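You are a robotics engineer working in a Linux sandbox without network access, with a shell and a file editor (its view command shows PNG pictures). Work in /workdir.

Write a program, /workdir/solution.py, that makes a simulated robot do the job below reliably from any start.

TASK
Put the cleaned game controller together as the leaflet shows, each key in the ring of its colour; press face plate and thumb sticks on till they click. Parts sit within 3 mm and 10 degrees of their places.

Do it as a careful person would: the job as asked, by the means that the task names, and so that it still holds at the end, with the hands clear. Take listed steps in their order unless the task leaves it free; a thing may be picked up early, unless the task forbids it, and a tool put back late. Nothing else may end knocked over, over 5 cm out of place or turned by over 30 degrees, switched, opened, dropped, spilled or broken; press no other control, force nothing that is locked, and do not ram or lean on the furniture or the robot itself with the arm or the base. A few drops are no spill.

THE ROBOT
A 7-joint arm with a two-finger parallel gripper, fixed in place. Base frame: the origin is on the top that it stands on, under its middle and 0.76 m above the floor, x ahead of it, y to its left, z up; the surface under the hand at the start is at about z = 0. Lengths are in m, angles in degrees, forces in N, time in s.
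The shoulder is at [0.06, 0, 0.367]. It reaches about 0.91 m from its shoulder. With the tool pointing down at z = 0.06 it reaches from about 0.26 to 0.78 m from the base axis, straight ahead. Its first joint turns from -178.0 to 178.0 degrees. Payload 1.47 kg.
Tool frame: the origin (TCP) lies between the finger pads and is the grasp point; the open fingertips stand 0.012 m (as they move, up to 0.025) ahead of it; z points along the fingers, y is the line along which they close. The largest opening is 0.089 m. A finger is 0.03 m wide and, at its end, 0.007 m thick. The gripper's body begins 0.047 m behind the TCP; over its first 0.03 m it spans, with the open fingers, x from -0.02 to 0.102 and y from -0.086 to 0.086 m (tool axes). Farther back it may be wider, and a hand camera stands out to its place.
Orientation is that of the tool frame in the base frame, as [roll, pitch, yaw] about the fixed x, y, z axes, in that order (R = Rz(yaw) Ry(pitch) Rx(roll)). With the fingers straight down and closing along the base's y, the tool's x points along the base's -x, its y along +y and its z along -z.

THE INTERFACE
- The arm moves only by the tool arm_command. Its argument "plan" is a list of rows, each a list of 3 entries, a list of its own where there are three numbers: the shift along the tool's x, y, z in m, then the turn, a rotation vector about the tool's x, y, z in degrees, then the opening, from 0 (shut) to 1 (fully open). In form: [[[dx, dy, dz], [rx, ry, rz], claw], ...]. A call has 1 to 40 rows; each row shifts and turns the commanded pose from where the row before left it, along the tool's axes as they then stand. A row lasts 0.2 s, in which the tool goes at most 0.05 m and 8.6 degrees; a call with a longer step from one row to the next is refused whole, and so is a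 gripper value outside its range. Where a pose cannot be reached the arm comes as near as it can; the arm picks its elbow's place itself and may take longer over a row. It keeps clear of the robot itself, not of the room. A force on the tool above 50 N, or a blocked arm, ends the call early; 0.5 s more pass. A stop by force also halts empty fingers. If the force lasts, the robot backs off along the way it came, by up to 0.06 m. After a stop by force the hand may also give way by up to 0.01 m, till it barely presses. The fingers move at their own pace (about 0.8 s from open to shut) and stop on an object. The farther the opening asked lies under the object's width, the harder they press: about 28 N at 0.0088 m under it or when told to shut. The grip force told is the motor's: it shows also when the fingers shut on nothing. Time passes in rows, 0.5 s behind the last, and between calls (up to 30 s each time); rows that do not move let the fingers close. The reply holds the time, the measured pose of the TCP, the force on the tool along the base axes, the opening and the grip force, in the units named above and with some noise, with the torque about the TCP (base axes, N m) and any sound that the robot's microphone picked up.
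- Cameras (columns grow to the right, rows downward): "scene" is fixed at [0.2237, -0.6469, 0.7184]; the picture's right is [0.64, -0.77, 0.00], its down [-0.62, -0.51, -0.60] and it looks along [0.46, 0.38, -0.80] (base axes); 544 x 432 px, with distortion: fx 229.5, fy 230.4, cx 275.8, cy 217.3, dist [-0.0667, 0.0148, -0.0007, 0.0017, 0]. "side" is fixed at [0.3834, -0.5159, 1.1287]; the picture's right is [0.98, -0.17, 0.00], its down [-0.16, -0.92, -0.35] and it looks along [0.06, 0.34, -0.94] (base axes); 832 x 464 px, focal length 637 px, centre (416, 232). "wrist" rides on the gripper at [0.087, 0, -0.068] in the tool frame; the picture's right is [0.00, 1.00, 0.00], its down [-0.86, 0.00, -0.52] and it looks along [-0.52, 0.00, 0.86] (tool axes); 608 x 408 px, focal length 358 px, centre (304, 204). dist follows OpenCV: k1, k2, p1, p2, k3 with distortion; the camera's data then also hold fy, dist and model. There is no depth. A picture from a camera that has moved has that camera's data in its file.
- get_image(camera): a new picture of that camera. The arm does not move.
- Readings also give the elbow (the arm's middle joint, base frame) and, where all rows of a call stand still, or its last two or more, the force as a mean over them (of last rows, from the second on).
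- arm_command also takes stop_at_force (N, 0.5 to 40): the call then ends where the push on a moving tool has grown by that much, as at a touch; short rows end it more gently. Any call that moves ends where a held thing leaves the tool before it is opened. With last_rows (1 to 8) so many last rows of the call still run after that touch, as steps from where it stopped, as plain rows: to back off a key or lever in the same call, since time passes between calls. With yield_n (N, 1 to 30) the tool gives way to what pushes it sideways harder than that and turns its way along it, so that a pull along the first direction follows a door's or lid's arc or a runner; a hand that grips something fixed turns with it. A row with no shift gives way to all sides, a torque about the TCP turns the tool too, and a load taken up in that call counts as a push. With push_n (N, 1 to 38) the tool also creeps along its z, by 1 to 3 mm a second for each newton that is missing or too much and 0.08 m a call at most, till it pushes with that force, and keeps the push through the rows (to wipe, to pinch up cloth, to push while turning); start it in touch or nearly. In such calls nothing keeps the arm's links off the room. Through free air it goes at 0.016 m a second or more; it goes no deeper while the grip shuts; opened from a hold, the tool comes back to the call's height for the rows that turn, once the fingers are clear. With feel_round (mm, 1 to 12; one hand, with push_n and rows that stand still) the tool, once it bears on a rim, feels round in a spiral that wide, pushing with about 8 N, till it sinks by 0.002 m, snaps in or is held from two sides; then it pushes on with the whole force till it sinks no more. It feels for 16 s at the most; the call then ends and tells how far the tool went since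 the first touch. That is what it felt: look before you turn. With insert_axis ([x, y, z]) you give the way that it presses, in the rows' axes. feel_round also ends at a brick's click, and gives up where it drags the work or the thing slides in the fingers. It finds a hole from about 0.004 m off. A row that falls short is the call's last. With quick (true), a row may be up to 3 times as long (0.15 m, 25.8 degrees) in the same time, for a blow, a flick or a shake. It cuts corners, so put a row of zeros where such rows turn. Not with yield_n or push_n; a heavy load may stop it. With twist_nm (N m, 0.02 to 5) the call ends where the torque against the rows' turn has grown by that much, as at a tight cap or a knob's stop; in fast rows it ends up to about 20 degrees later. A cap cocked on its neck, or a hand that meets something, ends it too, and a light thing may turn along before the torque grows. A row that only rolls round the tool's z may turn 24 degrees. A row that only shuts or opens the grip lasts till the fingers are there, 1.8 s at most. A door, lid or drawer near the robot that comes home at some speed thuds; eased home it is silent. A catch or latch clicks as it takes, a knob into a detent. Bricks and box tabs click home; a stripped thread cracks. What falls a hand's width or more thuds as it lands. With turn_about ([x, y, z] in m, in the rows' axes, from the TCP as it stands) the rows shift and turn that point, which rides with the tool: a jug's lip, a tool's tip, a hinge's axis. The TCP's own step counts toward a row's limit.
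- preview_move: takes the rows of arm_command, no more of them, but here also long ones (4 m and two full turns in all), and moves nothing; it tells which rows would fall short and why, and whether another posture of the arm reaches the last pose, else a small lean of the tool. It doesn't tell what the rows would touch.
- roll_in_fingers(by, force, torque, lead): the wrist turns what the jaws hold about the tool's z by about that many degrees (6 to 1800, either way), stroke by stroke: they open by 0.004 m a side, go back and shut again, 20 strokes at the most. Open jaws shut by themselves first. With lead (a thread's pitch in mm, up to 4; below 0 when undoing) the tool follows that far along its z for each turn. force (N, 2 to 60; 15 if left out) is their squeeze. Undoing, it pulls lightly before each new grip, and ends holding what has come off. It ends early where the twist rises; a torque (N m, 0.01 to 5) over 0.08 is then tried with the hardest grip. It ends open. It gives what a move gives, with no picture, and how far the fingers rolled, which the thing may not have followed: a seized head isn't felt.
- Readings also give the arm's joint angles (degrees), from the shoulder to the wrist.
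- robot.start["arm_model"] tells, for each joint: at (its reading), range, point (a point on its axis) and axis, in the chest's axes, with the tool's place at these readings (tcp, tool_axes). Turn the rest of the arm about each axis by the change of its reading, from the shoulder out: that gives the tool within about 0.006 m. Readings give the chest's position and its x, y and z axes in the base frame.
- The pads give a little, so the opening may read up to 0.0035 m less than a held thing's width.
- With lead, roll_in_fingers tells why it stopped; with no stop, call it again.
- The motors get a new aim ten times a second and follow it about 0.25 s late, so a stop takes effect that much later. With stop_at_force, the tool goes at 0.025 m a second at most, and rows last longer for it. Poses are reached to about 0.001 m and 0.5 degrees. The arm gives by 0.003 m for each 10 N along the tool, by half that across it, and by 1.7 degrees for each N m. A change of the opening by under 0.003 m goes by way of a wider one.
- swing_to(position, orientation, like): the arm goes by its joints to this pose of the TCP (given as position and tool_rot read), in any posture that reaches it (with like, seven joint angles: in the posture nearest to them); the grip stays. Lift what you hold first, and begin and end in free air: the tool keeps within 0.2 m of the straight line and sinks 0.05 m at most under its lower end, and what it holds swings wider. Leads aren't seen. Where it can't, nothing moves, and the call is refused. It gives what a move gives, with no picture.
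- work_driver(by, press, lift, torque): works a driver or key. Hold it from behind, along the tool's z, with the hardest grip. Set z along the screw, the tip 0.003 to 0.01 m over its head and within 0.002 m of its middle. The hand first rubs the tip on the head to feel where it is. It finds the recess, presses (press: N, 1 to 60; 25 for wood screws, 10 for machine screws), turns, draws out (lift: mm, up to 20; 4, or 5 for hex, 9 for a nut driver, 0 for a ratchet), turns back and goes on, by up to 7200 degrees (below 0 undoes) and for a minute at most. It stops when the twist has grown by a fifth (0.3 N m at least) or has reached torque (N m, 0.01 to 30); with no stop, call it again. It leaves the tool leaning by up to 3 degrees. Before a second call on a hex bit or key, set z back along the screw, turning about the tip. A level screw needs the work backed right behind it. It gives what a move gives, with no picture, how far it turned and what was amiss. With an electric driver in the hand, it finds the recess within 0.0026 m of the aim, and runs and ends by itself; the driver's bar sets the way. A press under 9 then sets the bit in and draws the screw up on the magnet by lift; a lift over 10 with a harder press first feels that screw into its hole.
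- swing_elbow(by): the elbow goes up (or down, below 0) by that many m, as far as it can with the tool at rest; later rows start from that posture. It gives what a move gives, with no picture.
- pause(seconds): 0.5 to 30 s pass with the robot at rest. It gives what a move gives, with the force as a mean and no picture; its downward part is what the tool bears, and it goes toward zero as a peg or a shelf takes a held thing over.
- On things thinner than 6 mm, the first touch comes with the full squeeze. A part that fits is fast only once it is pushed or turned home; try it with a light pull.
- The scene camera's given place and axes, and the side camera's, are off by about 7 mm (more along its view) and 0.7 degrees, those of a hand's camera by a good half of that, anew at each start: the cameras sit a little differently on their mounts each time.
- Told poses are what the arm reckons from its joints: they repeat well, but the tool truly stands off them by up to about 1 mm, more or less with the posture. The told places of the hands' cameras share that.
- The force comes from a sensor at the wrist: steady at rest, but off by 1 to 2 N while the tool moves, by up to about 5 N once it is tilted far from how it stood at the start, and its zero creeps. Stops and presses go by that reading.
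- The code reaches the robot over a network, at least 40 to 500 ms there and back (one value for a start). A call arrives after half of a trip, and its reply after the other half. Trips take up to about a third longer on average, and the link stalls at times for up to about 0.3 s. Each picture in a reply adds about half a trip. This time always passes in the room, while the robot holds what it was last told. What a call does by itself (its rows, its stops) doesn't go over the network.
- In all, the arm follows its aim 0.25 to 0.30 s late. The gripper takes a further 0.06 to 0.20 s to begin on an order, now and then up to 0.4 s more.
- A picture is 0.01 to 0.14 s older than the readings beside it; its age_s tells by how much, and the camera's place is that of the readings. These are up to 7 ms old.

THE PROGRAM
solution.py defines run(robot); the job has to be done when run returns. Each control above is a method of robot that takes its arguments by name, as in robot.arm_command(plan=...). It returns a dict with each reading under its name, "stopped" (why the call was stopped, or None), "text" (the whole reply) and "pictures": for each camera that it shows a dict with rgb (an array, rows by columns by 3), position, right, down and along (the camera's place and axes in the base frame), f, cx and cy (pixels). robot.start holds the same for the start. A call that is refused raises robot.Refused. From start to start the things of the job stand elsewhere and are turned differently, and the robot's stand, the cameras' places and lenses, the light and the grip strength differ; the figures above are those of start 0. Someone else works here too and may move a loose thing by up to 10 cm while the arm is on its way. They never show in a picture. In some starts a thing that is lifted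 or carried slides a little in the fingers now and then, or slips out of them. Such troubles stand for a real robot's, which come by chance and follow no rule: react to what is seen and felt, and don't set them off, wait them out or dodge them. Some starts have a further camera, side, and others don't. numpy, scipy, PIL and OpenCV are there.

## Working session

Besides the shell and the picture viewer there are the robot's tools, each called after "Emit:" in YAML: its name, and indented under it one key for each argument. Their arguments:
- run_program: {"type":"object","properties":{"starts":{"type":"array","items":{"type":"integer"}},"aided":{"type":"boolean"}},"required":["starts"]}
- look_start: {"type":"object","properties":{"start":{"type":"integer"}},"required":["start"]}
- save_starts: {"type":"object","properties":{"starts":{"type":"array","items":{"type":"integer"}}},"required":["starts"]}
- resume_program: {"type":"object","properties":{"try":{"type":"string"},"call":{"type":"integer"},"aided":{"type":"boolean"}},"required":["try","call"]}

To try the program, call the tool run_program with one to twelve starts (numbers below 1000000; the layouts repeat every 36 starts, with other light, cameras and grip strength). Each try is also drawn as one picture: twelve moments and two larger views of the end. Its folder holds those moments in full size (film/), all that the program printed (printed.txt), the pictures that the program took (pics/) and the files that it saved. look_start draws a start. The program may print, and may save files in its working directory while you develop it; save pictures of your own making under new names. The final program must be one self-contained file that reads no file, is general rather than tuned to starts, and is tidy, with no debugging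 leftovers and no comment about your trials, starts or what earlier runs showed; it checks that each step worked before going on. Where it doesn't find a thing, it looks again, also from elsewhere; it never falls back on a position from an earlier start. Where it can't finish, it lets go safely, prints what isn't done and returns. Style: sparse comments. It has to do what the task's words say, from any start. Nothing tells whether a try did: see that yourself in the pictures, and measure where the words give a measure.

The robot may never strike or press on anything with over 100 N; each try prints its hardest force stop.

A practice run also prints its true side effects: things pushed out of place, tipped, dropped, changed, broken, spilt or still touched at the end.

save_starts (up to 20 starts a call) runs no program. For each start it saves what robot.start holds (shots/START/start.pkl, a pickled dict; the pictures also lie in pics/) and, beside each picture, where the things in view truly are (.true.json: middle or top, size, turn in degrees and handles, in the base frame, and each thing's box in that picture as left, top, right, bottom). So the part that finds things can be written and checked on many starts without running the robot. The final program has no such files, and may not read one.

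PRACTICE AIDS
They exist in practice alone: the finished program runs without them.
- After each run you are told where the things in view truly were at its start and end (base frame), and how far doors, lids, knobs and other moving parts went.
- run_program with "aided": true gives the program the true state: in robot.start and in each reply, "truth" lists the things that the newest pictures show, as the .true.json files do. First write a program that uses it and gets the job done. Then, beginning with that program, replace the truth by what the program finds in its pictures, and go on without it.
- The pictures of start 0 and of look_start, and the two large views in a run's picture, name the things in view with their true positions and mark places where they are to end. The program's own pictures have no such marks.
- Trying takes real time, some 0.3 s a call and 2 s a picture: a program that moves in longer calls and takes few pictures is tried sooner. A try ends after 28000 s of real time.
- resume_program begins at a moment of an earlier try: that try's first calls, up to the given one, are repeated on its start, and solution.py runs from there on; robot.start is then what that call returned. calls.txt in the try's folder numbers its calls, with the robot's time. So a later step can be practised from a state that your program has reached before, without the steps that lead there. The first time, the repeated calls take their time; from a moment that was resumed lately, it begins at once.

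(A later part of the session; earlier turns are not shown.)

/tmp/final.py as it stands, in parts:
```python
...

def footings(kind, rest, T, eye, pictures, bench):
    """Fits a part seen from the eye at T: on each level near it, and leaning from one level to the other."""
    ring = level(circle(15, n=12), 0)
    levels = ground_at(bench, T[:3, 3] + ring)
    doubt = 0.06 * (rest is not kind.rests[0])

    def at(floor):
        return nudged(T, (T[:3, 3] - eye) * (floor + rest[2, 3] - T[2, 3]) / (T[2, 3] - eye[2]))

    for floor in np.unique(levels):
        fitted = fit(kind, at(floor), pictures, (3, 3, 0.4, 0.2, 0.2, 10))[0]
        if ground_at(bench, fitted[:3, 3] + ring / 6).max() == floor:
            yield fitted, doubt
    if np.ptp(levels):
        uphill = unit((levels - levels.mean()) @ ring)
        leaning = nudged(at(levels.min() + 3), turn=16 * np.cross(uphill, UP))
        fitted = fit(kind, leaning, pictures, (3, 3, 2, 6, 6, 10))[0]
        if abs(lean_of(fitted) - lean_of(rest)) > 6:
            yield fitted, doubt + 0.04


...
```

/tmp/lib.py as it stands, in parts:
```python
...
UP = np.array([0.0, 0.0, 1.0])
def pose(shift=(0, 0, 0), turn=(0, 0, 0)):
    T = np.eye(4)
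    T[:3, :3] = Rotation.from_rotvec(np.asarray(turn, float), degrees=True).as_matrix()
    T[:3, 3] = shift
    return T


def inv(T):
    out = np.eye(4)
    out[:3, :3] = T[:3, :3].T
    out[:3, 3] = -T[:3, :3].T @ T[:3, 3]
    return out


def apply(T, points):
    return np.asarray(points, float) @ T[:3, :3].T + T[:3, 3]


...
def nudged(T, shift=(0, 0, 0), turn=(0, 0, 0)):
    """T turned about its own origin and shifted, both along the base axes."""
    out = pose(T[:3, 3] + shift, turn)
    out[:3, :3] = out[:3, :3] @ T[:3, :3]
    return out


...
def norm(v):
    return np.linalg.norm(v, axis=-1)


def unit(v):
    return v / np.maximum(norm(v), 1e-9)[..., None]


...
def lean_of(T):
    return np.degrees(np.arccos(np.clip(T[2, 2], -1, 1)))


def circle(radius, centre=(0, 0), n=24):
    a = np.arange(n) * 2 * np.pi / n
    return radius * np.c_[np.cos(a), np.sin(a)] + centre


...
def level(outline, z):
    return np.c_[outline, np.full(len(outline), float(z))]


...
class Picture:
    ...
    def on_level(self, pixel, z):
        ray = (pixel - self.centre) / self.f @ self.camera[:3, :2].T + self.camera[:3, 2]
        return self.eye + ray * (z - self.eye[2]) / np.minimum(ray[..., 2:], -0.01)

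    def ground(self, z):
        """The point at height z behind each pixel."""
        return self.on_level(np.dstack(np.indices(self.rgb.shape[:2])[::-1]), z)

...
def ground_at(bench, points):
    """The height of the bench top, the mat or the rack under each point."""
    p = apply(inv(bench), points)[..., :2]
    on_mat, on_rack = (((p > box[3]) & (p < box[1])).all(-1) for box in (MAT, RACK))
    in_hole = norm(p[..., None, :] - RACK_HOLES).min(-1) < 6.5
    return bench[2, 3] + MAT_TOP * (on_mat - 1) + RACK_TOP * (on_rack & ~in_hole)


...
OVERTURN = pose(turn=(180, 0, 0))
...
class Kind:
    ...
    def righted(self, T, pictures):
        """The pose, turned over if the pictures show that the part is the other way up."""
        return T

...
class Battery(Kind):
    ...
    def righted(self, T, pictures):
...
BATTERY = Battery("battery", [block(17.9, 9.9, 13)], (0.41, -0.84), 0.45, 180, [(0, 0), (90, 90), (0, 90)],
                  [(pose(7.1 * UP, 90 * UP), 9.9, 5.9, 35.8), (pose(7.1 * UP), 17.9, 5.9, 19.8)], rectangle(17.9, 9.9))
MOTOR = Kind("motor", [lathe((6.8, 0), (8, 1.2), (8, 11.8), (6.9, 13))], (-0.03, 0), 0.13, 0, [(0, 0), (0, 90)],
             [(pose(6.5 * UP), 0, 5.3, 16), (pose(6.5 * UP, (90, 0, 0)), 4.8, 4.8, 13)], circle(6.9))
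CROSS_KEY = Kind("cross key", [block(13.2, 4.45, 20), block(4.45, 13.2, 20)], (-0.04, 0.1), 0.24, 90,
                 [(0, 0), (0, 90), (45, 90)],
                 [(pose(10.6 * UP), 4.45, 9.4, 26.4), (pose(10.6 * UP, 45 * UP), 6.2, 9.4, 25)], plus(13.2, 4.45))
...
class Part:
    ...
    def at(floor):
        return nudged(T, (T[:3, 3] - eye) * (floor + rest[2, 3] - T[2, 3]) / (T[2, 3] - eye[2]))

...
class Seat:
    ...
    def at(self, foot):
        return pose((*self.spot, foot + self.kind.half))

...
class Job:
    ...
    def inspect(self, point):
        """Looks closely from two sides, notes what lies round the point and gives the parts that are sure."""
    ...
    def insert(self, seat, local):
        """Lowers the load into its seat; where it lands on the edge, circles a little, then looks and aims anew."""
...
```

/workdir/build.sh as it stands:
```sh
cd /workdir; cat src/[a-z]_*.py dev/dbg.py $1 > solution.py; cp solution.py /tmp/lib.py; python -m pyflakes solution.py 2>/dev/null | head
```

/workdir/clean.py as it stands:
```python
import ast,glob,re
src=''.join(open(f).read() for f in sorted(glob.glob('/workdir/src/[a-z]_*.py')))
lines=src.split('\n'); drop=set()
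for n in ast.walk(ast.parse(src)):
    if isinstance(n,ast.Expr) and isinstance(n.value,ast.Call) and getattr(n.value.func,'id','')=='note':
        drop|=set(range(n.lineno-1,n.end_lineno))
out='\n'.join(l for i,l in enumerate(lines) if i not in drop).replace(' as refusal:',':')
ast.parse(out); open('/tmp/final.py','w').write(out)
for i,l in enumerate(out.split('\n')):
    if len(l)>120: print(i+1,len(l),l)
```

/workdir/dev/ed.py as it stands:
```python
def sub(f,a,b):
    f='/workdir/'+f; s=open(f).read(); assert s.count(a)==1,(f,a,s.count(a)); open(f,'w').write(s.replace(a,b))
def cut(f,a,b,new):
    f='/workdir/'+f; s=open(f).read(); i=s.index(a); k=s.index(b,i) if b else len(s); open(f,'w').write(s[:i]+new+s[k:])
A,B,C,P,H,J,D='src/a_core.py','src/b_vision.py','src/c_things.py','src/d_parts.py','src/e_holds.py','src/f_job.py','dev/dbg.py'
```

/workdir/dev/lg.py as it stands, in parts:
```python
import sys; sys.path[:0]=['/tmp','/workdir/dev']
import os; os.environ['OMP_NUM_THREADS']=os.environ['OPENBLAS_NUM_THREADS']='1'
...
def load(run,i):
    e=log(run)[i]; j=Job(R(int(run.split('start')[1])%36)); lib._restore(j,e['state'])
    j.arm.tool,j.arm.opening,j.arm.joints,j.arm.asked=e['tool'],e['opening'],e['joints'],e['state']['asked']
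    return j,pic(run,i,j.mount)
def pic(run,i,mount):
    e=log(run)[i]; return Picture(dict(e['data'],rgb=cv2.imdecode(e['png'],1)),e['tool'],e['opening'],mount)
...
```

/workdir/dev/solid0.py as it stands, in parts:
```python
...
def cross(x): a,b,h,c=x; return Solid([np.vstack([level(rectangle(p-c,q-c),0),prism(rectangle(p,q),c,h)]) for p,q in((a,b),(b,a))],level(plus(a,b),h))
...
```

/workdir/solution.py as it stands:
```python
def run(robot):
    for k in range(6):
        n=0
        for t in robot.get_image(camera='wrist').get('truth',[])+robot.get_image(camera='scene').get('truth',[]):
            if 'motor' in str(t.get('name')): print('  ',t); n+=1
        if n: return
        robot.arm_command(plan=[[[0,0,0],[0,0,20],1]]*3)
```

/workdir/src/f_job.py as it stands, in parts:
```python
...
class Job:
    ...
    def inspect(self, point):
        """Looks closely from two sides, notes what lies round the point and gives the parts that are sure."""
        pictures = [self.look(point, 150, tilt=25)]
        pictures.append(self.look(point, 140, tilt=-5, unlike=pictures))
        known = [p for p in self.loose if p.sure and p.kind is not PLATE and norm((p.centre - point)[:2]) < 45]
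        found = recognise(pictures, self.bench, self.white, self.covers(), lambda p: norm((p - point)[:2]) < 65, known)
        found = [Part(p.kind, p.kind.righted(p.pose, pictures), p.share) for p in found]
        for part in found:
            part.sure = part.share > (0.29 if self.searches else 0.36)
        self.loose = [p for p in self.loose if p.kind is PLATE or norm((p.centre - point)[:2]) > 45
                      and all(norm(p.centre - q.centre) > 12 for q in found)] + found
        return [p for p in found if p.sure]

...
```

```bash
cd /workdir; cat > /tmp/e.py <<'EOF'
import sys; sys.path.insert(0,'/workdir/dev')
from ed import *
sub(P,'''def footings(kind, rest, T, eye, pictures, bench):
    """Fits a part seen from the eye at T: on each level near it, and leaning from one level to the other."""
''','''def uphill(bench, point, reach):
    """The way up the step near a point; zero on flat ground."""
    ring = level(circle(reach, n=12), 0)
    levels = ground_at(bench, point + ring)
    return unit((levels - levels.min()) @ ring)


def likelier_way_round(part, known, bench):
    """The pose of a part; if it lies and its ends are alike, its top points as before, or else away from a step."""
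    tops = [p.pose[:3, 2] for p in known if p.kind is part.kind and norm(p.centre - part.centre) < 8]
    top = tops[0] if tops else -uphill(bench, part.centre, 20)
    ambiguous = part.kind in (BATTERY, MOTOR, CROSS_KEY) and lean_of(part.pose) > 80
    return part.pose @ OVERTURN if ambiguous and part.pose[:3, 2] @ top < -0.5 else part.pose


def footings(kind, rest, T, eye, pictures, bench):
    """Fits a part seen from the eye at T: on each level near it, and leaning from one level to the other."""
''')
sub(P,'''        uphill = unit((levels - levels.mean()) @ ring)
        leaning = nudged(at(levels.min() + 3), turn=16 * np.cross(uphill, UP))
''','''        leaning = nudged(at(levels.min() + 3), turn=16 * np.cross(uphill(bench, T[:3, 3], 15), UP))
''')
sub(J,'''        found = [Part(p.kind, p.kind.righted(p.pose, pictures), p.share) for p in found]
        for part in found:
            part.sure = part.share > (0.29 if self.searches else 0.36)
''','''        found = [Part(p.kind, p.kind.righted(likelier_way_round(p, known, self.bench), pictures), p.share,
                      sure=p.share > (0.29 if self.searches else 0.36)) for p in found]
''')
EOF
python /tmp/e.py; python clean.py; sh build.sh; cd dev; cat > t_see.py <<'EOF'
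from lg import *
lib.note=lambda *a:None
for run,i,c in (('055_start331',22,(242,-117,2)),('055_start331',25,(0,85,8)),('055_start335',19,None),('055_start327',13,None)):
    j,p=load(run,i); ps=[p,pic(run,i+1,j.mount)]; it=iter(ps); j.look=lambda *a,**k:next(it)
    pt=apply(j.bench,c) if c else p.on_level(p.centre,10)
    before=[(q.kind.name,(q.pose[:3,2]@j.bench[:3,:3]).round(1)) for q in j.loose if norm(q.centre-pt)<20]
    print(run,i,before,[(q.kind.name,apply(inv(j.bench),q.centre),q.pose[:3,2]@j.bench[:3,:3],round(q.share,2)) for q in j.inspect(pt) if norm(q.centre-pt)<25])
EOF
python t_see.py
```

```text
055_start331 22 [('motor', array([-0.2, -0.2,  1. ]))] [('motor', array([ 242.1, -117.4,    2.1]), array([-0., -1., -0.]), np.float64(0.46))]
055_start331 25 [('motor', array([ 0., -1.,  0.]))] [('motor', array([-0.4, 84.5,  7.1]), array([-0., -1.,  0.]), np.float64(0.55))]
055_start335 19 [('motor', array([0., 0., 1.]))] [('motor', array([ 274.4, -110.9,    3.5]), array([ 0.2, -0.4,  0.9]), np.float64(0.57))]
055_start327 13 [('battery', array([0.3, 0. , 1. ]))] [('battery', array([277.5, -83.4,   4. ]), array([ 0.3, -0. ,  1. ]), np.float64(0.76))]
```

Emit:
run_program:
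  starts: [336,337,338,339,340,341,342,343,344,345,346,367]

```text
start 336: the program ran to its end; ended at 667 s after 356 calls; force stops 0; side effects: none; picture: runs/058_start336/film.png
truly, at the start (base frame, m): rumble motor middle [0.396, -0.307, 0.007], turned 85.0 degrees; rumble motor middle [0.211, -0.204, 0.007], turned 77.0 degrees; orange battery middle [0.259, -0.263, 0.007], turned -38.0 degrees; yellow push key middle [0.481, -0.274, 0.01], turned 125.0 degrees; red push key middle [0.273, -0.182, 0.01], turned 85.0 degrees; green push key middle [0.556, -0.078, 0.016], turned 73.0 degrees; blue push key middle [0.425, -0.256, 0.006], turned -48.0 degrees; cross key middle [0.533, -0.182, 0.016], turned -169.0 degrees; face plate middle [0.212, 0.164, 0.011], turned -132.0 degrees; thumb stick middle [0.497, -0.146, 0.018], turned -59.0 degrees; thumb stick middle [0.526, -0.297, 0.012], turned 62.0 degrees; controller shell middle [0.349, -0.011, 0.022], turned -45.0 degrees; blue work mat middle [0.354, -0.007, 0.008], turned -45.0 degrees
truly, at the end (base frame, m): rumble motor middle [0.373, -0.075, 0.017], turned -69.0 degrees; rumble motor middle [0.286, 0.013, 0.017], turned 138.0 degrees; orange battery middle [0.368, 0.008, 0.017], turned -45.0 degrees; yellow push key middle [0.409, -0.022, 0.028], turned -76.0 degrees; red push key middle [0.408, -0.041, 0.028], turned 42.0 degrees; green push key middle [0.389, -0.041, 0.028], turned 164.0 degrees; blue push key middle [0.389, -0.022, 0.028], turned -106.0 degrees; cross key middle [0.328, 0.039, 0.028], turned 45.0 degrees; face plate middle [0.35, -0.01, 0.029], turned -45.0 degrees; thumb stick middle [0.363, -0.024, 0.036], turned -136.0 degrees; thumb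 stick middle [0.336, 0.003, 0.036], turned -11.0 degrees; controller shell middle [0.35, -0.01, 0.022], turned -45.0 degrees; blue work mat middle [0.354, -0.007, 0.008], turned -45.0 degrees; measuring jug middle [0.516, 0.163, 0.073], turned -35.0 degrees; kitchen scale tare button middle [0.675, -0.11, 0.019], slid to -0.0 (shut 0.0, open 0.002); kitchen scale middle [0.697, -0.01, 0.009], turned -45.0 degrees
truly, parts that move: kitchen scale tare button slides from 0 (shut) to 2 (open) mm: -0 at the start, -0 to -0 on the way, -0 at the end; right bench drawer slides from 0 (shut) to 310 (open) mm: 0 at the start, 0 to 0 on the way, 0 at the end
filled 11 clicks 3 cpu 91

start 337: the program ran to its end; ended at 900 s after 403 calls; force stops 0; side effects: none; picture: runs/058_start337/film.png
truly, at the start (base frame, m): rumble motor middle [0.54, -0.25, 0.013], turned 82.0 degrees; rumble motor middle [0.522, -0.201, 0.013], turned -79.0 degrees; orange battery middle [0.274, -0.261, 0.007], turned 142.0 degrees; yellow push key middle [0.453, -0.341, 0.01], turned 7.0 degrees; red push key middle [0.455, -0.258, 0.016], turned 98.0 degrees; green push key middle [0.465, -0.293, 0.01], turned -28.0 degrees; blue push key middle [0.556, -0.342, 0.01], turned -6.0 degrees; cross key middle [0.612, -0.155, 0.016], turned -49.0 degrees; face plate middle [0.256, 0.082, 0.011], turned -45.0 degrees; thumb stick middle [0.499, -0.269, 0.018], turned 175.0 degrees; thumb stick middle [0.602, -0.109, 0.018], turned 128.0 degrees; controller shell middle [0.384, -0.047, 0.022], turned -45.0 degrees; blue work mat middle [0.389, -0.042, 0.008], turned -45.0 degrees
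truly, at the end (base frame, m): 
truly, parts that move: kitchen scale tare button slides from 0 (shut) to 2 (open) mm: -0 at the start, -0 to -0 on the way, -0 at the end
stopped in row 6: the held thing left the tool; the commanded 
the motor has slid in the fingers
the fingers met something beside the motor
filled 11 clicks 3 cpu 227

start 338: the program ran to its end; ended at 685 s after 349 calls; force stops 0; side effects: none; picture: runs/058_start338/film.png
truly, at the start (base frame, m): rumble motor middle [0.631, -0.117, 0.013], turned -48.0 degrees; rumble motor middle [0.533, -0.266, 0.013], turned 107.0 degrees; orange battery middle [0.59, -0.173, 0.013], turned 45.0 degrees; yellow push key middle [0.663, -0.136, 0.016], turned 155.0 degrees; red push key middle [0.675, -0.109, 0.016], turned -8.0 degrees; green push key middle [0.533, -0.359, 0.01], turned -164.0 degrees; blue push key middle [0.643, -0.161, 0.016], turned -87.0 degrees; cross key middle [0.484, -0.234, 0.013], turned -102.0 degrees; face plate middle [0.291, 0.117, 0.011], turned -45.0 degrees; thumb stick middle [0.562, -0.06, 0.018], turned -45.0 degrees; thumb stick middle [0.598, -0.095, 0.018], turned -45.0 degrees; controller shell middle [0.42, -0.011, 0.022], turned -45.0 degrees; blue work mat middle [0.424, -0.007, 0.008], turned -45.0 degrees; kitchen scale tare button middle [0.745, -0.11, 0.019], slid to -0.0 (shut 0.0, open 0.002); measuring jug middle [0.587, 0.163, 0.073], turned -35.0 degrees; controller leaflet middle [0.813, -0.318, 0.133], turned -45.0 degrees
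truly, at the end (base frame, m): rumble motor middle [0.357, 0.012, 0.017], turned -52.0 degrees; rumble motor middle [0.445, -0.075, 0.017], turned 144.0 degrees; orange battery middle [0.439, 0.007, 0.017], turned -45.0 degrees; yellow push key middle [0.48, -0.023, 0.028], turned 69.0 degrees; red push key middle [0.48, -0.042, 0.028], turned 173.0 degrees; green push key middle [0.461, -0.042, 0.028], turned -84.0 degrees; blue push key middle [0.461, -0.023, 0.028], turned -83.0 degrees; cross key middle [0.4, 0.038, 0.028], turned -45.0 degrees; face plate middle [0.421, -0.011, 0.029], turned -45.0 degrees; thumb stick middle [0.407, 0.002, 0.036], turned 27.0 degrees; thumb stick middle [0.434, -0.025, 0.036], turned -108.0 degrees; controller shell middle [0.421, -0.011, 0.022], turned -45.0 degrees; blue work mat middle [0.424, -0.007, 0.008], turned -45.0 degrees; measuring jug middle [0.587, 0.163, 0.073], turned -35.0 degrees; kitchen scale tare button middle [0.745, -0.11, 0.019], slid to -0.0 (shut 0.0, open 0.002); kitchen scale middle [0.767, -0.01, 0.009], turned -45.0 degrees
truly, parts that move: kitchen scale tare button slides from 0 (shut) to 2 (open) mm: -0 at the start, -0 to -0 on the way, -0 at the end; right bench drawer slides from 0 (shut) to 310 (open) mm: 0 at the start, 0 to 0 on the way, 0 at the end
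filled 11 clicks 3 cpu 107

start 339: the program ran to its end; ended at 735 s after 370 calls; force stops 0; side effects: none; picture: runs/058_start339/film.png
truly, at the start (base frame, m): rumble motor middle [0.66, 0.345, 0.013], turned -153.0 degrees; rumble motor middle [0.644, 0.393, 0.013], turned 48.0 degrees; orange battery middle [0.64, 0.295, 0.013], turned 90.0 degrees; yellow push key middle [0.629, 0.351, 0.016], turned -145.0 degrees; red push key middle [0.737, 0.207, 0.01], turned 11.0 degrees; green push key middle [0.498, 0.1, 0.01], turned 133.0 degrees; blue push key middle [0.443, 0.096, 0.01], turned -178.0 degrees; cross key middle [0.585, 0.048, 0.01], turned -157.0 degrees; face plate middle [0.24, 0.317, 0.011], turned 88.0 degrees; thumb stick middle [0.653, 0.143, 0.012], turned -142.0 degrees; thumb stick middle [0.59, 0.355, 0.018], turned 0.0 degrees; controller shell middle [0.405, 0.289, 0.022], turned 0.0 degrees; blue work mat middle [0.405, 0.295, 0.008], turned 0.0 degrees
truly, at the end (base frame, m): 
truly, parts that move: right bench drawer slides from 0 (shut) to 310 (open) mm: 0 at the start, 0 to 0 on the way, 0 at the end; kitchen scale tare button slides from 0 (shut) to 2 (open) mm: -0 at the start, -0 to -0 on the way, -0 at the end; left bench drawer slides from 0 (shut) to 310 (open) mm: 0 at the start, 0 to 0 on the way, 0 at the end
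filled 11 clicks 3 cpu 147

start 340: the program ran to its end; ended at 631 s after 314 calls; force stops 0; side effects: none; picture: runs/058_start340/film.png
truly, at the start (base frame, m): rumble motor middle [0.324, -0.258, 0.007], turned 40.0 degrees; rumble motor middle [0.57, -0.137, 0.013], turned -51.0 degrees; orange battery middle [0.547, -0.223, 0.013], turned 76.0 degrees; yellow push key middle [0.46, -0.24, 0.016], turned -137.0 degrees; red push key middle [0.605, -0.124, 0.016], turned 25.0 degrees; green push key middle [0.516, -0.31, 0.01], turned 4.0 degrees; blue push key middle [0.373, -0.345, 0.01], turned -108.0 degrees; cross key middle [0.599, -0.165, 0.016], turned -45.0 degrees; face plate middle [0.256, 0.082, 0.011], turned -45.0 degrees; thumb stick middle [0.527, -0.095, 0.018], turned -45.0 degrees; thumb stick middle [0.447, -0.273, 0.012], turned 97.0 degrees; controller shell middle [0.384, -0.047, 0.022], turned -45.0 degrees; blue work mat middle [0.389, -0.042, 0.008], turned -45.0 degrees
truly, at the end (base frame, m): rumble motor middle [0.407, -0.111, 0.017], turned 84.0 degrees; rumble motor middle [0.319, -0.023, 0.017], turned -128.0 degrees; orange battery middle [0.401, -0.029, 0.017], turned 135.0 degrees; yellow push key middle [0.442, -0.058, 0.028], turned -142.0 degrees; red push key middle [0.442, -0.077, 0.028], turned -151.0 degrees; green push key middle [0.423, -0.077, 0.028], turned -72.0 degrees; blue push key middle [0.423, -0.058, 0.028], turned -152.0 degrees; cross key middle [0.361, 0.003, 0.028], turned 135.0 degrees; face plate middle [0.383, -0.046, 0.029], turned -45.0 degrees; thumb stick middle [0.369, -0.033, 0.036], turned 122.0 degrees; thumb stick middle [0.397, -0.06, 0.036], turned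 175.0 degrees; controller shell middle [0.383, -0.046, 0.022], turned -45.0 degrees; blue work mat middle [0.389, -0.042, 0.008], turned -45.0 degrees; measuring jug middle [0.552, 0.127, 0.073], turned -35.0 degrees; kitchen scale tare button middle [0.71, -0.146, 0.019], slid to -0.0 (shut 0.0, open 0.002); kitchen scale middle [0.732, -0.046, 0.009], turned -45.0 degrees
truly, parts that move: right bench drawer slides from 0 (shut) to 310 (open) mm: 0 at the start, 0 to 0 on the way, 0 at the end; kitchen scale tare button slides from 0 (shut) to 2 (open) mm: -0 at the start, -0 to -0 on the way, -0 at the end; left bench drawer slides from 0 (shut) to 310 (open) mm: 0 at the start, 0 to 0 on the way, 0 at the end
filled 11 clicks 3 cpu 107

start 341: the program ran to its end; ended at 733 s after 323 calls; force stops 0; side effects: none; picture: runs/058_start341/film.png
truly, at the start (base frame, m): rumble motor middle [0.447, -0.249, 0.013], turned 70.0 degrees; rumble motor middle [0.489, -0.267, 0.007], turned -55.0 degrees; orange battery middle [0.491, -0.151, 0.013], turned 130.0 degrees; yellow push key middle [0.301, -0.191, 0.01], turned -36.0 degrees; red push key middle [0.367, -0.262, 0.01], turned 147.0 degrees; green push key middle [0.359, -0.326, 0.01], turned 114.0 degrees; blue push key middle [0.498, -0.231, 0.016], turned 122.0 degrees; cross key middle [0.564, -0.129, 0.016], turned -45.0 degrees; face plate middle [0.22, 0.117, 0.011], turned -45.0 degrees; thumb stick middle [0.421, -0.283, 0.012], turned 135.0 degrees; thumb stick middle [0.477, -0.199, 0.018], turned -17.0 degrees; controller shell middle [0.349, -0.011, 0.022], turned -45.0 degrees
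truly, at the end (base frame, m): rumble motor middle [0.373, -0.075, 0.017], turned -179.0 degrees; rumble motor middle [0.285, 0.013, 0.017], turned 67.0 degrees; orange battery middle [0.367, 0.007, 0.017], turned 135.0 degrees; yellow push key middle [0.407, -0.023, 0.028], turned 69.0 degrees; red push key middle [0.407, -0.042, 0.028], turned 43.0 degrees; green push key middle [0.388, -0.042, 0.028], turned -26.0 degrees; blue push key middle [0.388, -0.023, 0.028], turned -73.0 degrees; cross key middle [0.328, 0.038, 0.028], turned 135.0 degrees; face plate middle [0.349, -0.01, 0.029], turned -45.0 degrees; thumb stick middle [0.362, -0.025, 0.036], turned -90.0 degrees; thumb stick middle [0.335, 0.003, 0.036], turned -92.0 degrees; controller shell middle [0.349, -0.01, 0.022], turned -45.0 degrees; blue work mat middle [0.354, -0.007, 0.008], turned -45.0 degrees; measuring jug middle [0.516, 0.163, 0.073], turned -35.0 degrees; kitchen scale tare button middle [0.675, -0.11, 0.019], slid to -0.0 (shut 0.0, open 0.002); kitchen scale middle [0.697, -0.01, 0.009], turned -45.0 degrees
truly, parts that move: kitchen scale tare button slides from 0 (shut) to 2 (open) mm: -0 at the start, -0 to -0 on the way, -0 at the end
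filled 11 clicks 3 cpu 133

start 342: the program ran to its end; ended at 828 s after 377 calls; force stops 0; side effects: none; picture: runs/058_start342/film.png
truly, at the start (base frame, m): rumble motor middle [0.211, -0.448, 0.013], turned -146.0 degrees; rumble motor middle [0.245, -0.496, 0.013], turned -10.0 degrees; orange battery middle [0.084, -0.472, 0.007], turned 170.0 degrees; yellow push key middle [0.241, -0.465, 0.016], turned 162.0 degrees; red push key middle [0.06, -0.518, 0.01], turned 19.0 degrees; green push key middle [0.342, -0.52, 0.016], turned -136.0 degrees; blue push key middle [0.079, -0.405, 0.01], turned 97.0 degrees; cross key middle [0.307, -0.49, 0.016], turned -90.0 degrees; face plate middle [0.239, -0.073, 0.011], turned -90.0 degrees; thumb stick middle [0.085, -0.293, 0.012], turned -112.0 degrees; thumb stick middle [0.164, -0.482, 0.018], turned -139.0 degrees; controller shell middle [0.239, -0.255, 0.022], turned -90.0 degrees; blue work mat middle [0.245, -0.255, 0.008], turned -90.0 degrees
truly, at the end (base frame, m): rumble motor middle [0.207, -0.316, 0.017], turned 122.0 degrees; rumble motor middle [0.209, -0.192, 0.017], turned 76.0 degrees; orange battery middle [0.262, -0.255, 0.017], turned 90.0 degrees; yellow push key middle [0.269, -0.304, 0.028], turned 12.0 degrees; red push key middle [0.256, -0.317, 0.028], turned -165.0 degrees; green push key middle [0.242, -0.304, 0.028], turned -75.0 degrees; blue push key middle [0.256, -0.29, 0.028], turned 169.0 degrees; cross key middle [0.257, -0.204, 0.028], turned 89.0 degrees; face plate middle [0.237, -0.254, 0.029], turned -90.0 degrees; thumb stick middle [0.237, -0.235, 0.036], turned 39.0 degrees; thumb stick middle [0.236, -0.273, 0.036],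 turned -67.0 degrees; controller shell middle [0.237, -0.254, 0.022], turned -90.0 degrees; blue work mat middle [0.245, -0.255, 0.008], turned -90.0 degrees; measuring jug middle [0.48, -0.25, 0.073], turned -80.0 degrees; kitchen scale tare button middle [0.399, -0.555, 0.019], slid to -0.0 (shut 0.0, open 0.002); kitchen scale middle [0.485, -0.5, 0.009], turned -90.0 degrees
truly, parts that move: kitchen scale tare button slides from 0 (shut) to 2 (open) mm: -0 at the start, -0 to -0 on the way, -0 at the end; right bench drawer slides from 0 (shut) to 310 (open) mm: 0 at the start, 0 to 0 on the way, 0 at the end
the cross key has slid in the fingers
filled 11 clicks 3 cpu 128

start 343: the program ran to its end; ended at 832 s after 392 calls; force stops 0; side effects: none; picture: runs/058_start343/film.png
truly, at the start (base frame, m): 
truly, at the end (base frame, m): rumble motor middle [0.321, -0.025, 0.017], turned 145.0 degrees; rumble motor middle [0.409, -0.112, 0.017], turned -72.0 degrees; orange battery middle [0.402, -0.029, 0.017], turned -44.0 degrees; yellow push key middle [0.443, -0.059, 0.028], turned -88.0 degrees; red push key middle [0.444, -0.078, 0.028], turned 137.0 degrees; green push key middle [0.424, -0.078, 0.028], turned -95.0 degrees; blue push key middle [0.424, -0.059, 0.028], turned -130.0 degrees; cross key middle [0.362, 0.001, 0.028], turned 46.0 degrees; face plate middle [0.385, -0.047, 0.029], turned -44.0 degrees; thumb stick middle [0.37, -0.035, 0.036], turned 150.0 degrees; thumb stick middle [0.398, -0.061, 0.036], turned 150.0 degrees; controller shell middle [0.384, -0.047, 0.022], turned -44.0 degrees; blue work mat middle [0.389, -0.042, 0.008], turned -45.0 degrees; measuring jug middle [0.552,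 0.127, 0.073], turned -35.0 degrees; kitchen scale tare button middle [0.71, -0.146, 0.019], slid to -0.0 (shut 0.0, open 0.002); kitchen scale middle [0.732, -0.046, 0.009], turned -45.0 degrees
truly, parts that move: kitchen scale tare button slides from 0 (shut) to 2 (open) mm: -0 at the start, -0 to -0 on the way, -0 at the end
the thumb stick has slid in the fingers
filled 11 clicks 3 cpu 131

start 344: the program ran to its end; ended at 715 s after 333 calls; force stops 0; side effects: none; picture: runs/058_start344/film.png
truly, at the start (base frame, m): rumble motor middle [0.535, -0.247, 0.013], turned 4.0 degrees; rumble motor middle [0.571, -0.216, 0.013], turned -101.0 degrees; orange battery middle [0.587, -0.386, 0.007], turned -173.0 degrees; yellow push key middle [0.566, -0.321, 0.01], turned 123.0 degrees; red push key middle [0.669, -0.124, 0.016], turned 124.0 degrees; green push key middle [0.629, -0.327, 0.01], turned 106.0 degrees; blue push key middle [0.672, -0.161, 0.016], turned 113.0 degrees; cross key middle [0.39, -0.235, 0.01], turned -98.0 degrees; face plate middle [0.326, 0.082, 0.011], turned -45.0 degrees; thumb stick middle [0.483, -0.317, 0.012], turned -39.0 degrees; thumb stick middle [0.631, -0.145, 0.018], turned -166.0 degrees; controller shell middle [0.455, -0.047, 0.022], turned -45.0 degrees; blue work mat middle [0.46, -0.042, 0.008], turned -45.0 degrees; kitchen scale tare button middle [0.781, -0.146, 0.019], slid to -0.0 (shut 0.0, open 0.002); measuring jug middle [0.622, 0.127, 0.073], turned -35.0 degrees; kitchen scale middle [0.803, -0.046, 0.009], turned -45.0 degrees
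truly, at the end (base frame, m): 
truly, parts that move: kitchen scale tare button slides from 0 (shut) to 2 (open) mm: -0 at the start, -0 to -0 on the way, -0 at the end; right bench drawer slides from 0 (shut) to 310 (open) mm: 0 at the start, 0 to 0 on the way, 0 at the end; left bench drawer slides from 0 (shut) to 310 (open) mm: 0 at the start, 0 to 0 on the way, 0 at the end
filled 11 clicks 3 cpu 99

start 345: the program ran to its end; ended at 624 s after 340 calls; force stops 0; side effects: none; picture: runs/058_start345/film.png
truly, at the start (base frame, m): rumble motor middle [0.555, -0.138, 0.013], turned -45.0 degrees; rumble motor middle [0.572, -0.203, 0.013], turned 24.0 degrees; orange battery middle [0.619, -0.181, 0.013], turned 174.0 degrees; yellow push key middle [0.597, -0.297, 0.01], turned -97.0 degrees; red push key middle [0.36, -0.256, 0.01], turned 169.0 degrees; green push key middle [0.591, -0.404, 0.01], turned -50.0 degrees; blue push key middle [0.559, -0.314, 0.01], turned 111.0 degrees; cross key middle [0.67, -0.165, 0.016], turned -45.0 degrees; face plate middle [0.326, 0.082, 0.011], turned -45.0 degrees; thumb stick middle [0.375, 0.156, 0.018], turned 124.0 degrees; thumb stick middle [0.38, -0.192, 0.012], turned 60.0 degrees; controller shell middle [0.455, -0.047, 0.022], turned -45.0 degrees; blue work mat middle [0.46, -0.042, 0.008], turned -45.0 degrees; measuring jug middle [0.622, 0.127, 0.073], turned -35.0 degrees
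truly, at the end (base frame, m): rumble motor middle [0.39, -0.023, 0.017], turned -18.0 degrees; rumble motor middle [0.479, -0.111, 0.017], turned -37.0 degrees; orange battery middle [0.472, -0.028, 0.017], turned 135.0 degrees; yellow push key middle [0.513, -0.058, 0.028], turned -77.0 degrees; red push key middle [0.513, -0.077, 0.028], turned 49.0 degrees; green push key middle [0.494, -0.077, 0.028], turned -94.0 degrees; blue push key middle [0.494, -0.058, 0.028], turned -163.0 degrees; cross key middle [0.432, 0.002, 0.028], turned 136.0 degrees; face plate middle [0.455, -0.047, 0.029], turned -44.0 degrees; thumb stick middle [0.467, -0.06, 0.036], turned 77.0 degrees; thumb stick middle [0.44, -0.034, 0.036], turned -90.0 degrees; controller shell middle [0.454, -0.046, 0.022], turned -45.0 degrees; blue work mat middle [0.46, -0.042, 0.008], turned -45.0 degrees; kitchen scale tare button middle [0.781, -0.146, 0.019], slid to -0.0 (shut 0.0, open 0.002); measuring jug middle [0.622, 0.127, 0.073], turned -35.0 degrees; kitchen scale middle [0.803, -0.046, 0.009], turned -45.0 degrees
truly, parts that move: right bench drawer slides from 0 (shut) to 310 (open) mm: 0 at the start, 0 to 0 on the way, 0 at the end; kitchen scale tare button slides from 0 (shut) to 2 (open) mm: -0 at the start, -0 to -0 on the way, -0 at the end; left bench drawer slides from 0 (shut) to 310 (open) mm: 0 at the start, 0 to 0 on the way, 0 at the end
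the held thing left the tool; the commanded pose is now the me
filled 11 clicks 3 cpu 106

start 346: the program ran to its end; ended at 737 s after 360 calls; force stops 0; side effects: none; picture: runs/058_start346/film.png
truly, at the start (base frame, m): rumble motor middle [0.545, -0.245, 0.013], turned 44.0 degrees; rumble motor middle [0.547, -0.172, 0.013], turned -12.0 degrees; orange battery middle [0.344, -0.302, 0.007], turned -62.0 degrees; yellow push key middle [0.578, -0.322, 0.01], turned -45.0 degrees; red push key middle [0.459, -0.29, 0.005], turned 135.0 degrees; green push key middle [0.586, -0.019, 0.01], turned -29.0 degrees; blue push key middle [0.463, -0.238, 0.016], turned -102.0 degrees; cross key middle [0.442, -0.389, 0.01], turned 58.0 degrees; face plate middle [0.256, 0.082, 0.011], turned -45.0 degrees; thumb stick middle [0.603, -0.148, 0.018], turned -23.0 degrees; thumb stick middle [0.593, -0.202, 0.018], turned -174.0 degrees
truly, at the end (base frame, m): rumble motor middle [0.408, -0.111, 0.017], turned 143.0 degrees; rumble motor middle [0.321, -0.023, 0.017], turned -29.0 degrees; orange battery middle [0.403, -0.028, 0.017], turned -45.0 degrees; yellow push key middle [0.443, -0.058, 0.028], turned 135.0 degrees; red push key middle [0.443, -0.078, 0.028], turned 42.0 degrees; green push key middle [0.424, -0.078, 0.028], turned -19.0 degrees; blue push key middle [0.424, -0.059, 0.028], turned -148.0 degrees; cross key middle [0.363, 0.002, 0.028], turned -135.0 degrees; face plate middle [0.385, -0.046, 0.029], turned -45.0 degrees; thumb stick middle [0.398, -0.06, 0.036], turned -176.0 degrees; thumb stick middle [0.371, -0.034, 0.036], turned -19.0 degrees; controller shell middle [0.385, -0.046, 0.022],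 turned -45.0 degrees; blue work mat middle [0.389, -0.042, 0.008], turned -45.0 degrees; measuring jug middle [0.552, 0.127, 0.073], turned -35.0 degrees; kitchen scale tare button middle [0.71, -0.146, 0.019], slid to -0.0 (shut 0.0, open 0.002); kitchen scale middle [0.732, -0.046, 0.009], turned -45.0 degrees
truly, parts that move: kitchen scale tare button slides from 0 (shut) to 2 (open) mm: -0 at the start, -0 to -0 on the way, -0 at the end
the fingers met something beside the motor
filled 11 clicks 3 cpu 135

start 367: the program ran to its end; ended at 862 s after 417 calls; force stops 0; side effects: none; picture: runs/058_start367/film.png
truly, at the start (base frame, m): rumble motor middle [0.264, -0.061, 0.013], turned -155.0 degrees; rumble motor middle [0.509, -0.336, 0.008], turned -45.0 degrees; orange battery middle [0.591, -0.205, 0.013], turned 1.0 degrees; yellow push key middle [0.475, -0.301, 0.01], turned 8.0 degrees; red push key middle [0.594, -0.362, 0.01], turned -83.0 degrees; green push key middle [0.417, -0.41, 0.01], turned -49.0 degrees; blue push key middle [0.628, -0.178, 0.016], turned -62.0 degrees; cross key middle [0.372, -0.305, 0.01], turned -8.0 degrees; face plate middle [0.291, 0.047, 0.011], turned -45.0 degrees; thumb stick middle [0.562, -0.131, 0.018], turned -45.0 degrees; thumb stick middle [0.57, -0.292, 0.018], turned -176.0 degrees; controller shell middle [0.42, -0.082, 0.022], turned -45.0 degrees; blue work mat middle [0.424, -0.078, 0.008], turned -45.0 degrees; measuring jug middle [0.587, 0.092, 0.073], turned -35.0 degrees
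truly, at the end (base frame, m): rumble motor middle [0.355, -0.058, 0.017], turned 95.0 degrees; rumble motor middle [0.445, -0.144, 0.017], turned -48.0 degrees; orange battery middle [0.436, -0.062, 0.017], turned -44.0 degrees; yellow push key middle [0.478, -0.091, 0.028], turned -67.0 degrees; red push key middle [0.479, -0.11, 0.028], turned 99.0 degrees; green push key middle [0.46, -0.111, 0.028], turned -48.0 degrees; blue push key middle [0.459, -0.092, 0.028], turned -54.0 degrees; cross key middle [0.396, -0.032, 0.028], turned -43.0 degrees; face plate middle [0.419, -0.08, 0.029], turned -43.0 degrees; thumb stick middle [0.405, -0.068, 0.036], turned -30.0 degrees; thumb stick middle [0.433, -0.094, 0.036], turned -161.0 degrees; controller shell middle [0.419, -0.08, 0.022], turned -44.0 degrees; blue work mat middle [0.424, -0.078, 0.008], turned -45.0 degrees; kitchen scale tare button middle [0.748, -0.182, 0.019], slid to -0.0 (shut 0.0, open 0.002); measuring jug middle [0.587, 0.092, 0.073], turned -35.0 degrees; kitchen scale middle [0.768, -0.082, 0.009], turned -44.0 degrees
truly, parts that move: right bench drawer slides from 0 (shut) to 310 (open) mm: 0 at the start, 0 to 0 on the way, 0 at the end; kitchen scale tare button slides from 0 (shut) to 2 (open) mm: -0 at the start, -0 to -0 on the way, -0 at the end; left bench drawer slides from 0 (shut) to 310 (open) mm: 0 at the start, 0 to 0 on the way, 0 at the end
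the held thing left the tool; the commanded pose is now the me
filled 11 clicks 3 cpu 237
```

```bash
cd /workdir && ls && cat build.sh && cat clean.py && wc -l src/*
```

```text
build.sh
clean.py
dev
moves.txt
pics
runs
shots
solution.py
src
start0
cd /workdir; cat src/[a-z]_*.py dev/dbg.py $1 > solution.py; cp solution.py /tmp/lib.py; python -m pyflakes solution.py 2>/dev/null | head
import ast,glob,re
src=''.join(open(f).read() for f in sorted(glob.glob('/workdir/src/[a-z]_*.py')))
lines=src.split('\n'); drop=set()
for n in ast.walk(ast.parse(src)):
    if isinstance(n,ast.Expr) and isinstance(n.value,ast.Call) and getattr(n.value.func,'id','')=='note':
        drop|=set(range(n.lineno-1,n.end_lineno))
out='\n'.join(l for i,l in enumerate(lines) if i not in drop).replace(' as refusal:',':')
ast.parse(out); open('/tmp/final.py','w').write(out)
for i,l in enumerate(out.split('\n')):
    if len(l)>120: print(i+1,len(l),l)
  309 src/a_core.py
  199 src/b_vision.py
  182 src/c_things.py
  358 src/d_parts.py
   97 src/e_holds.py
  644 src/f_job.py
 1789 total
```

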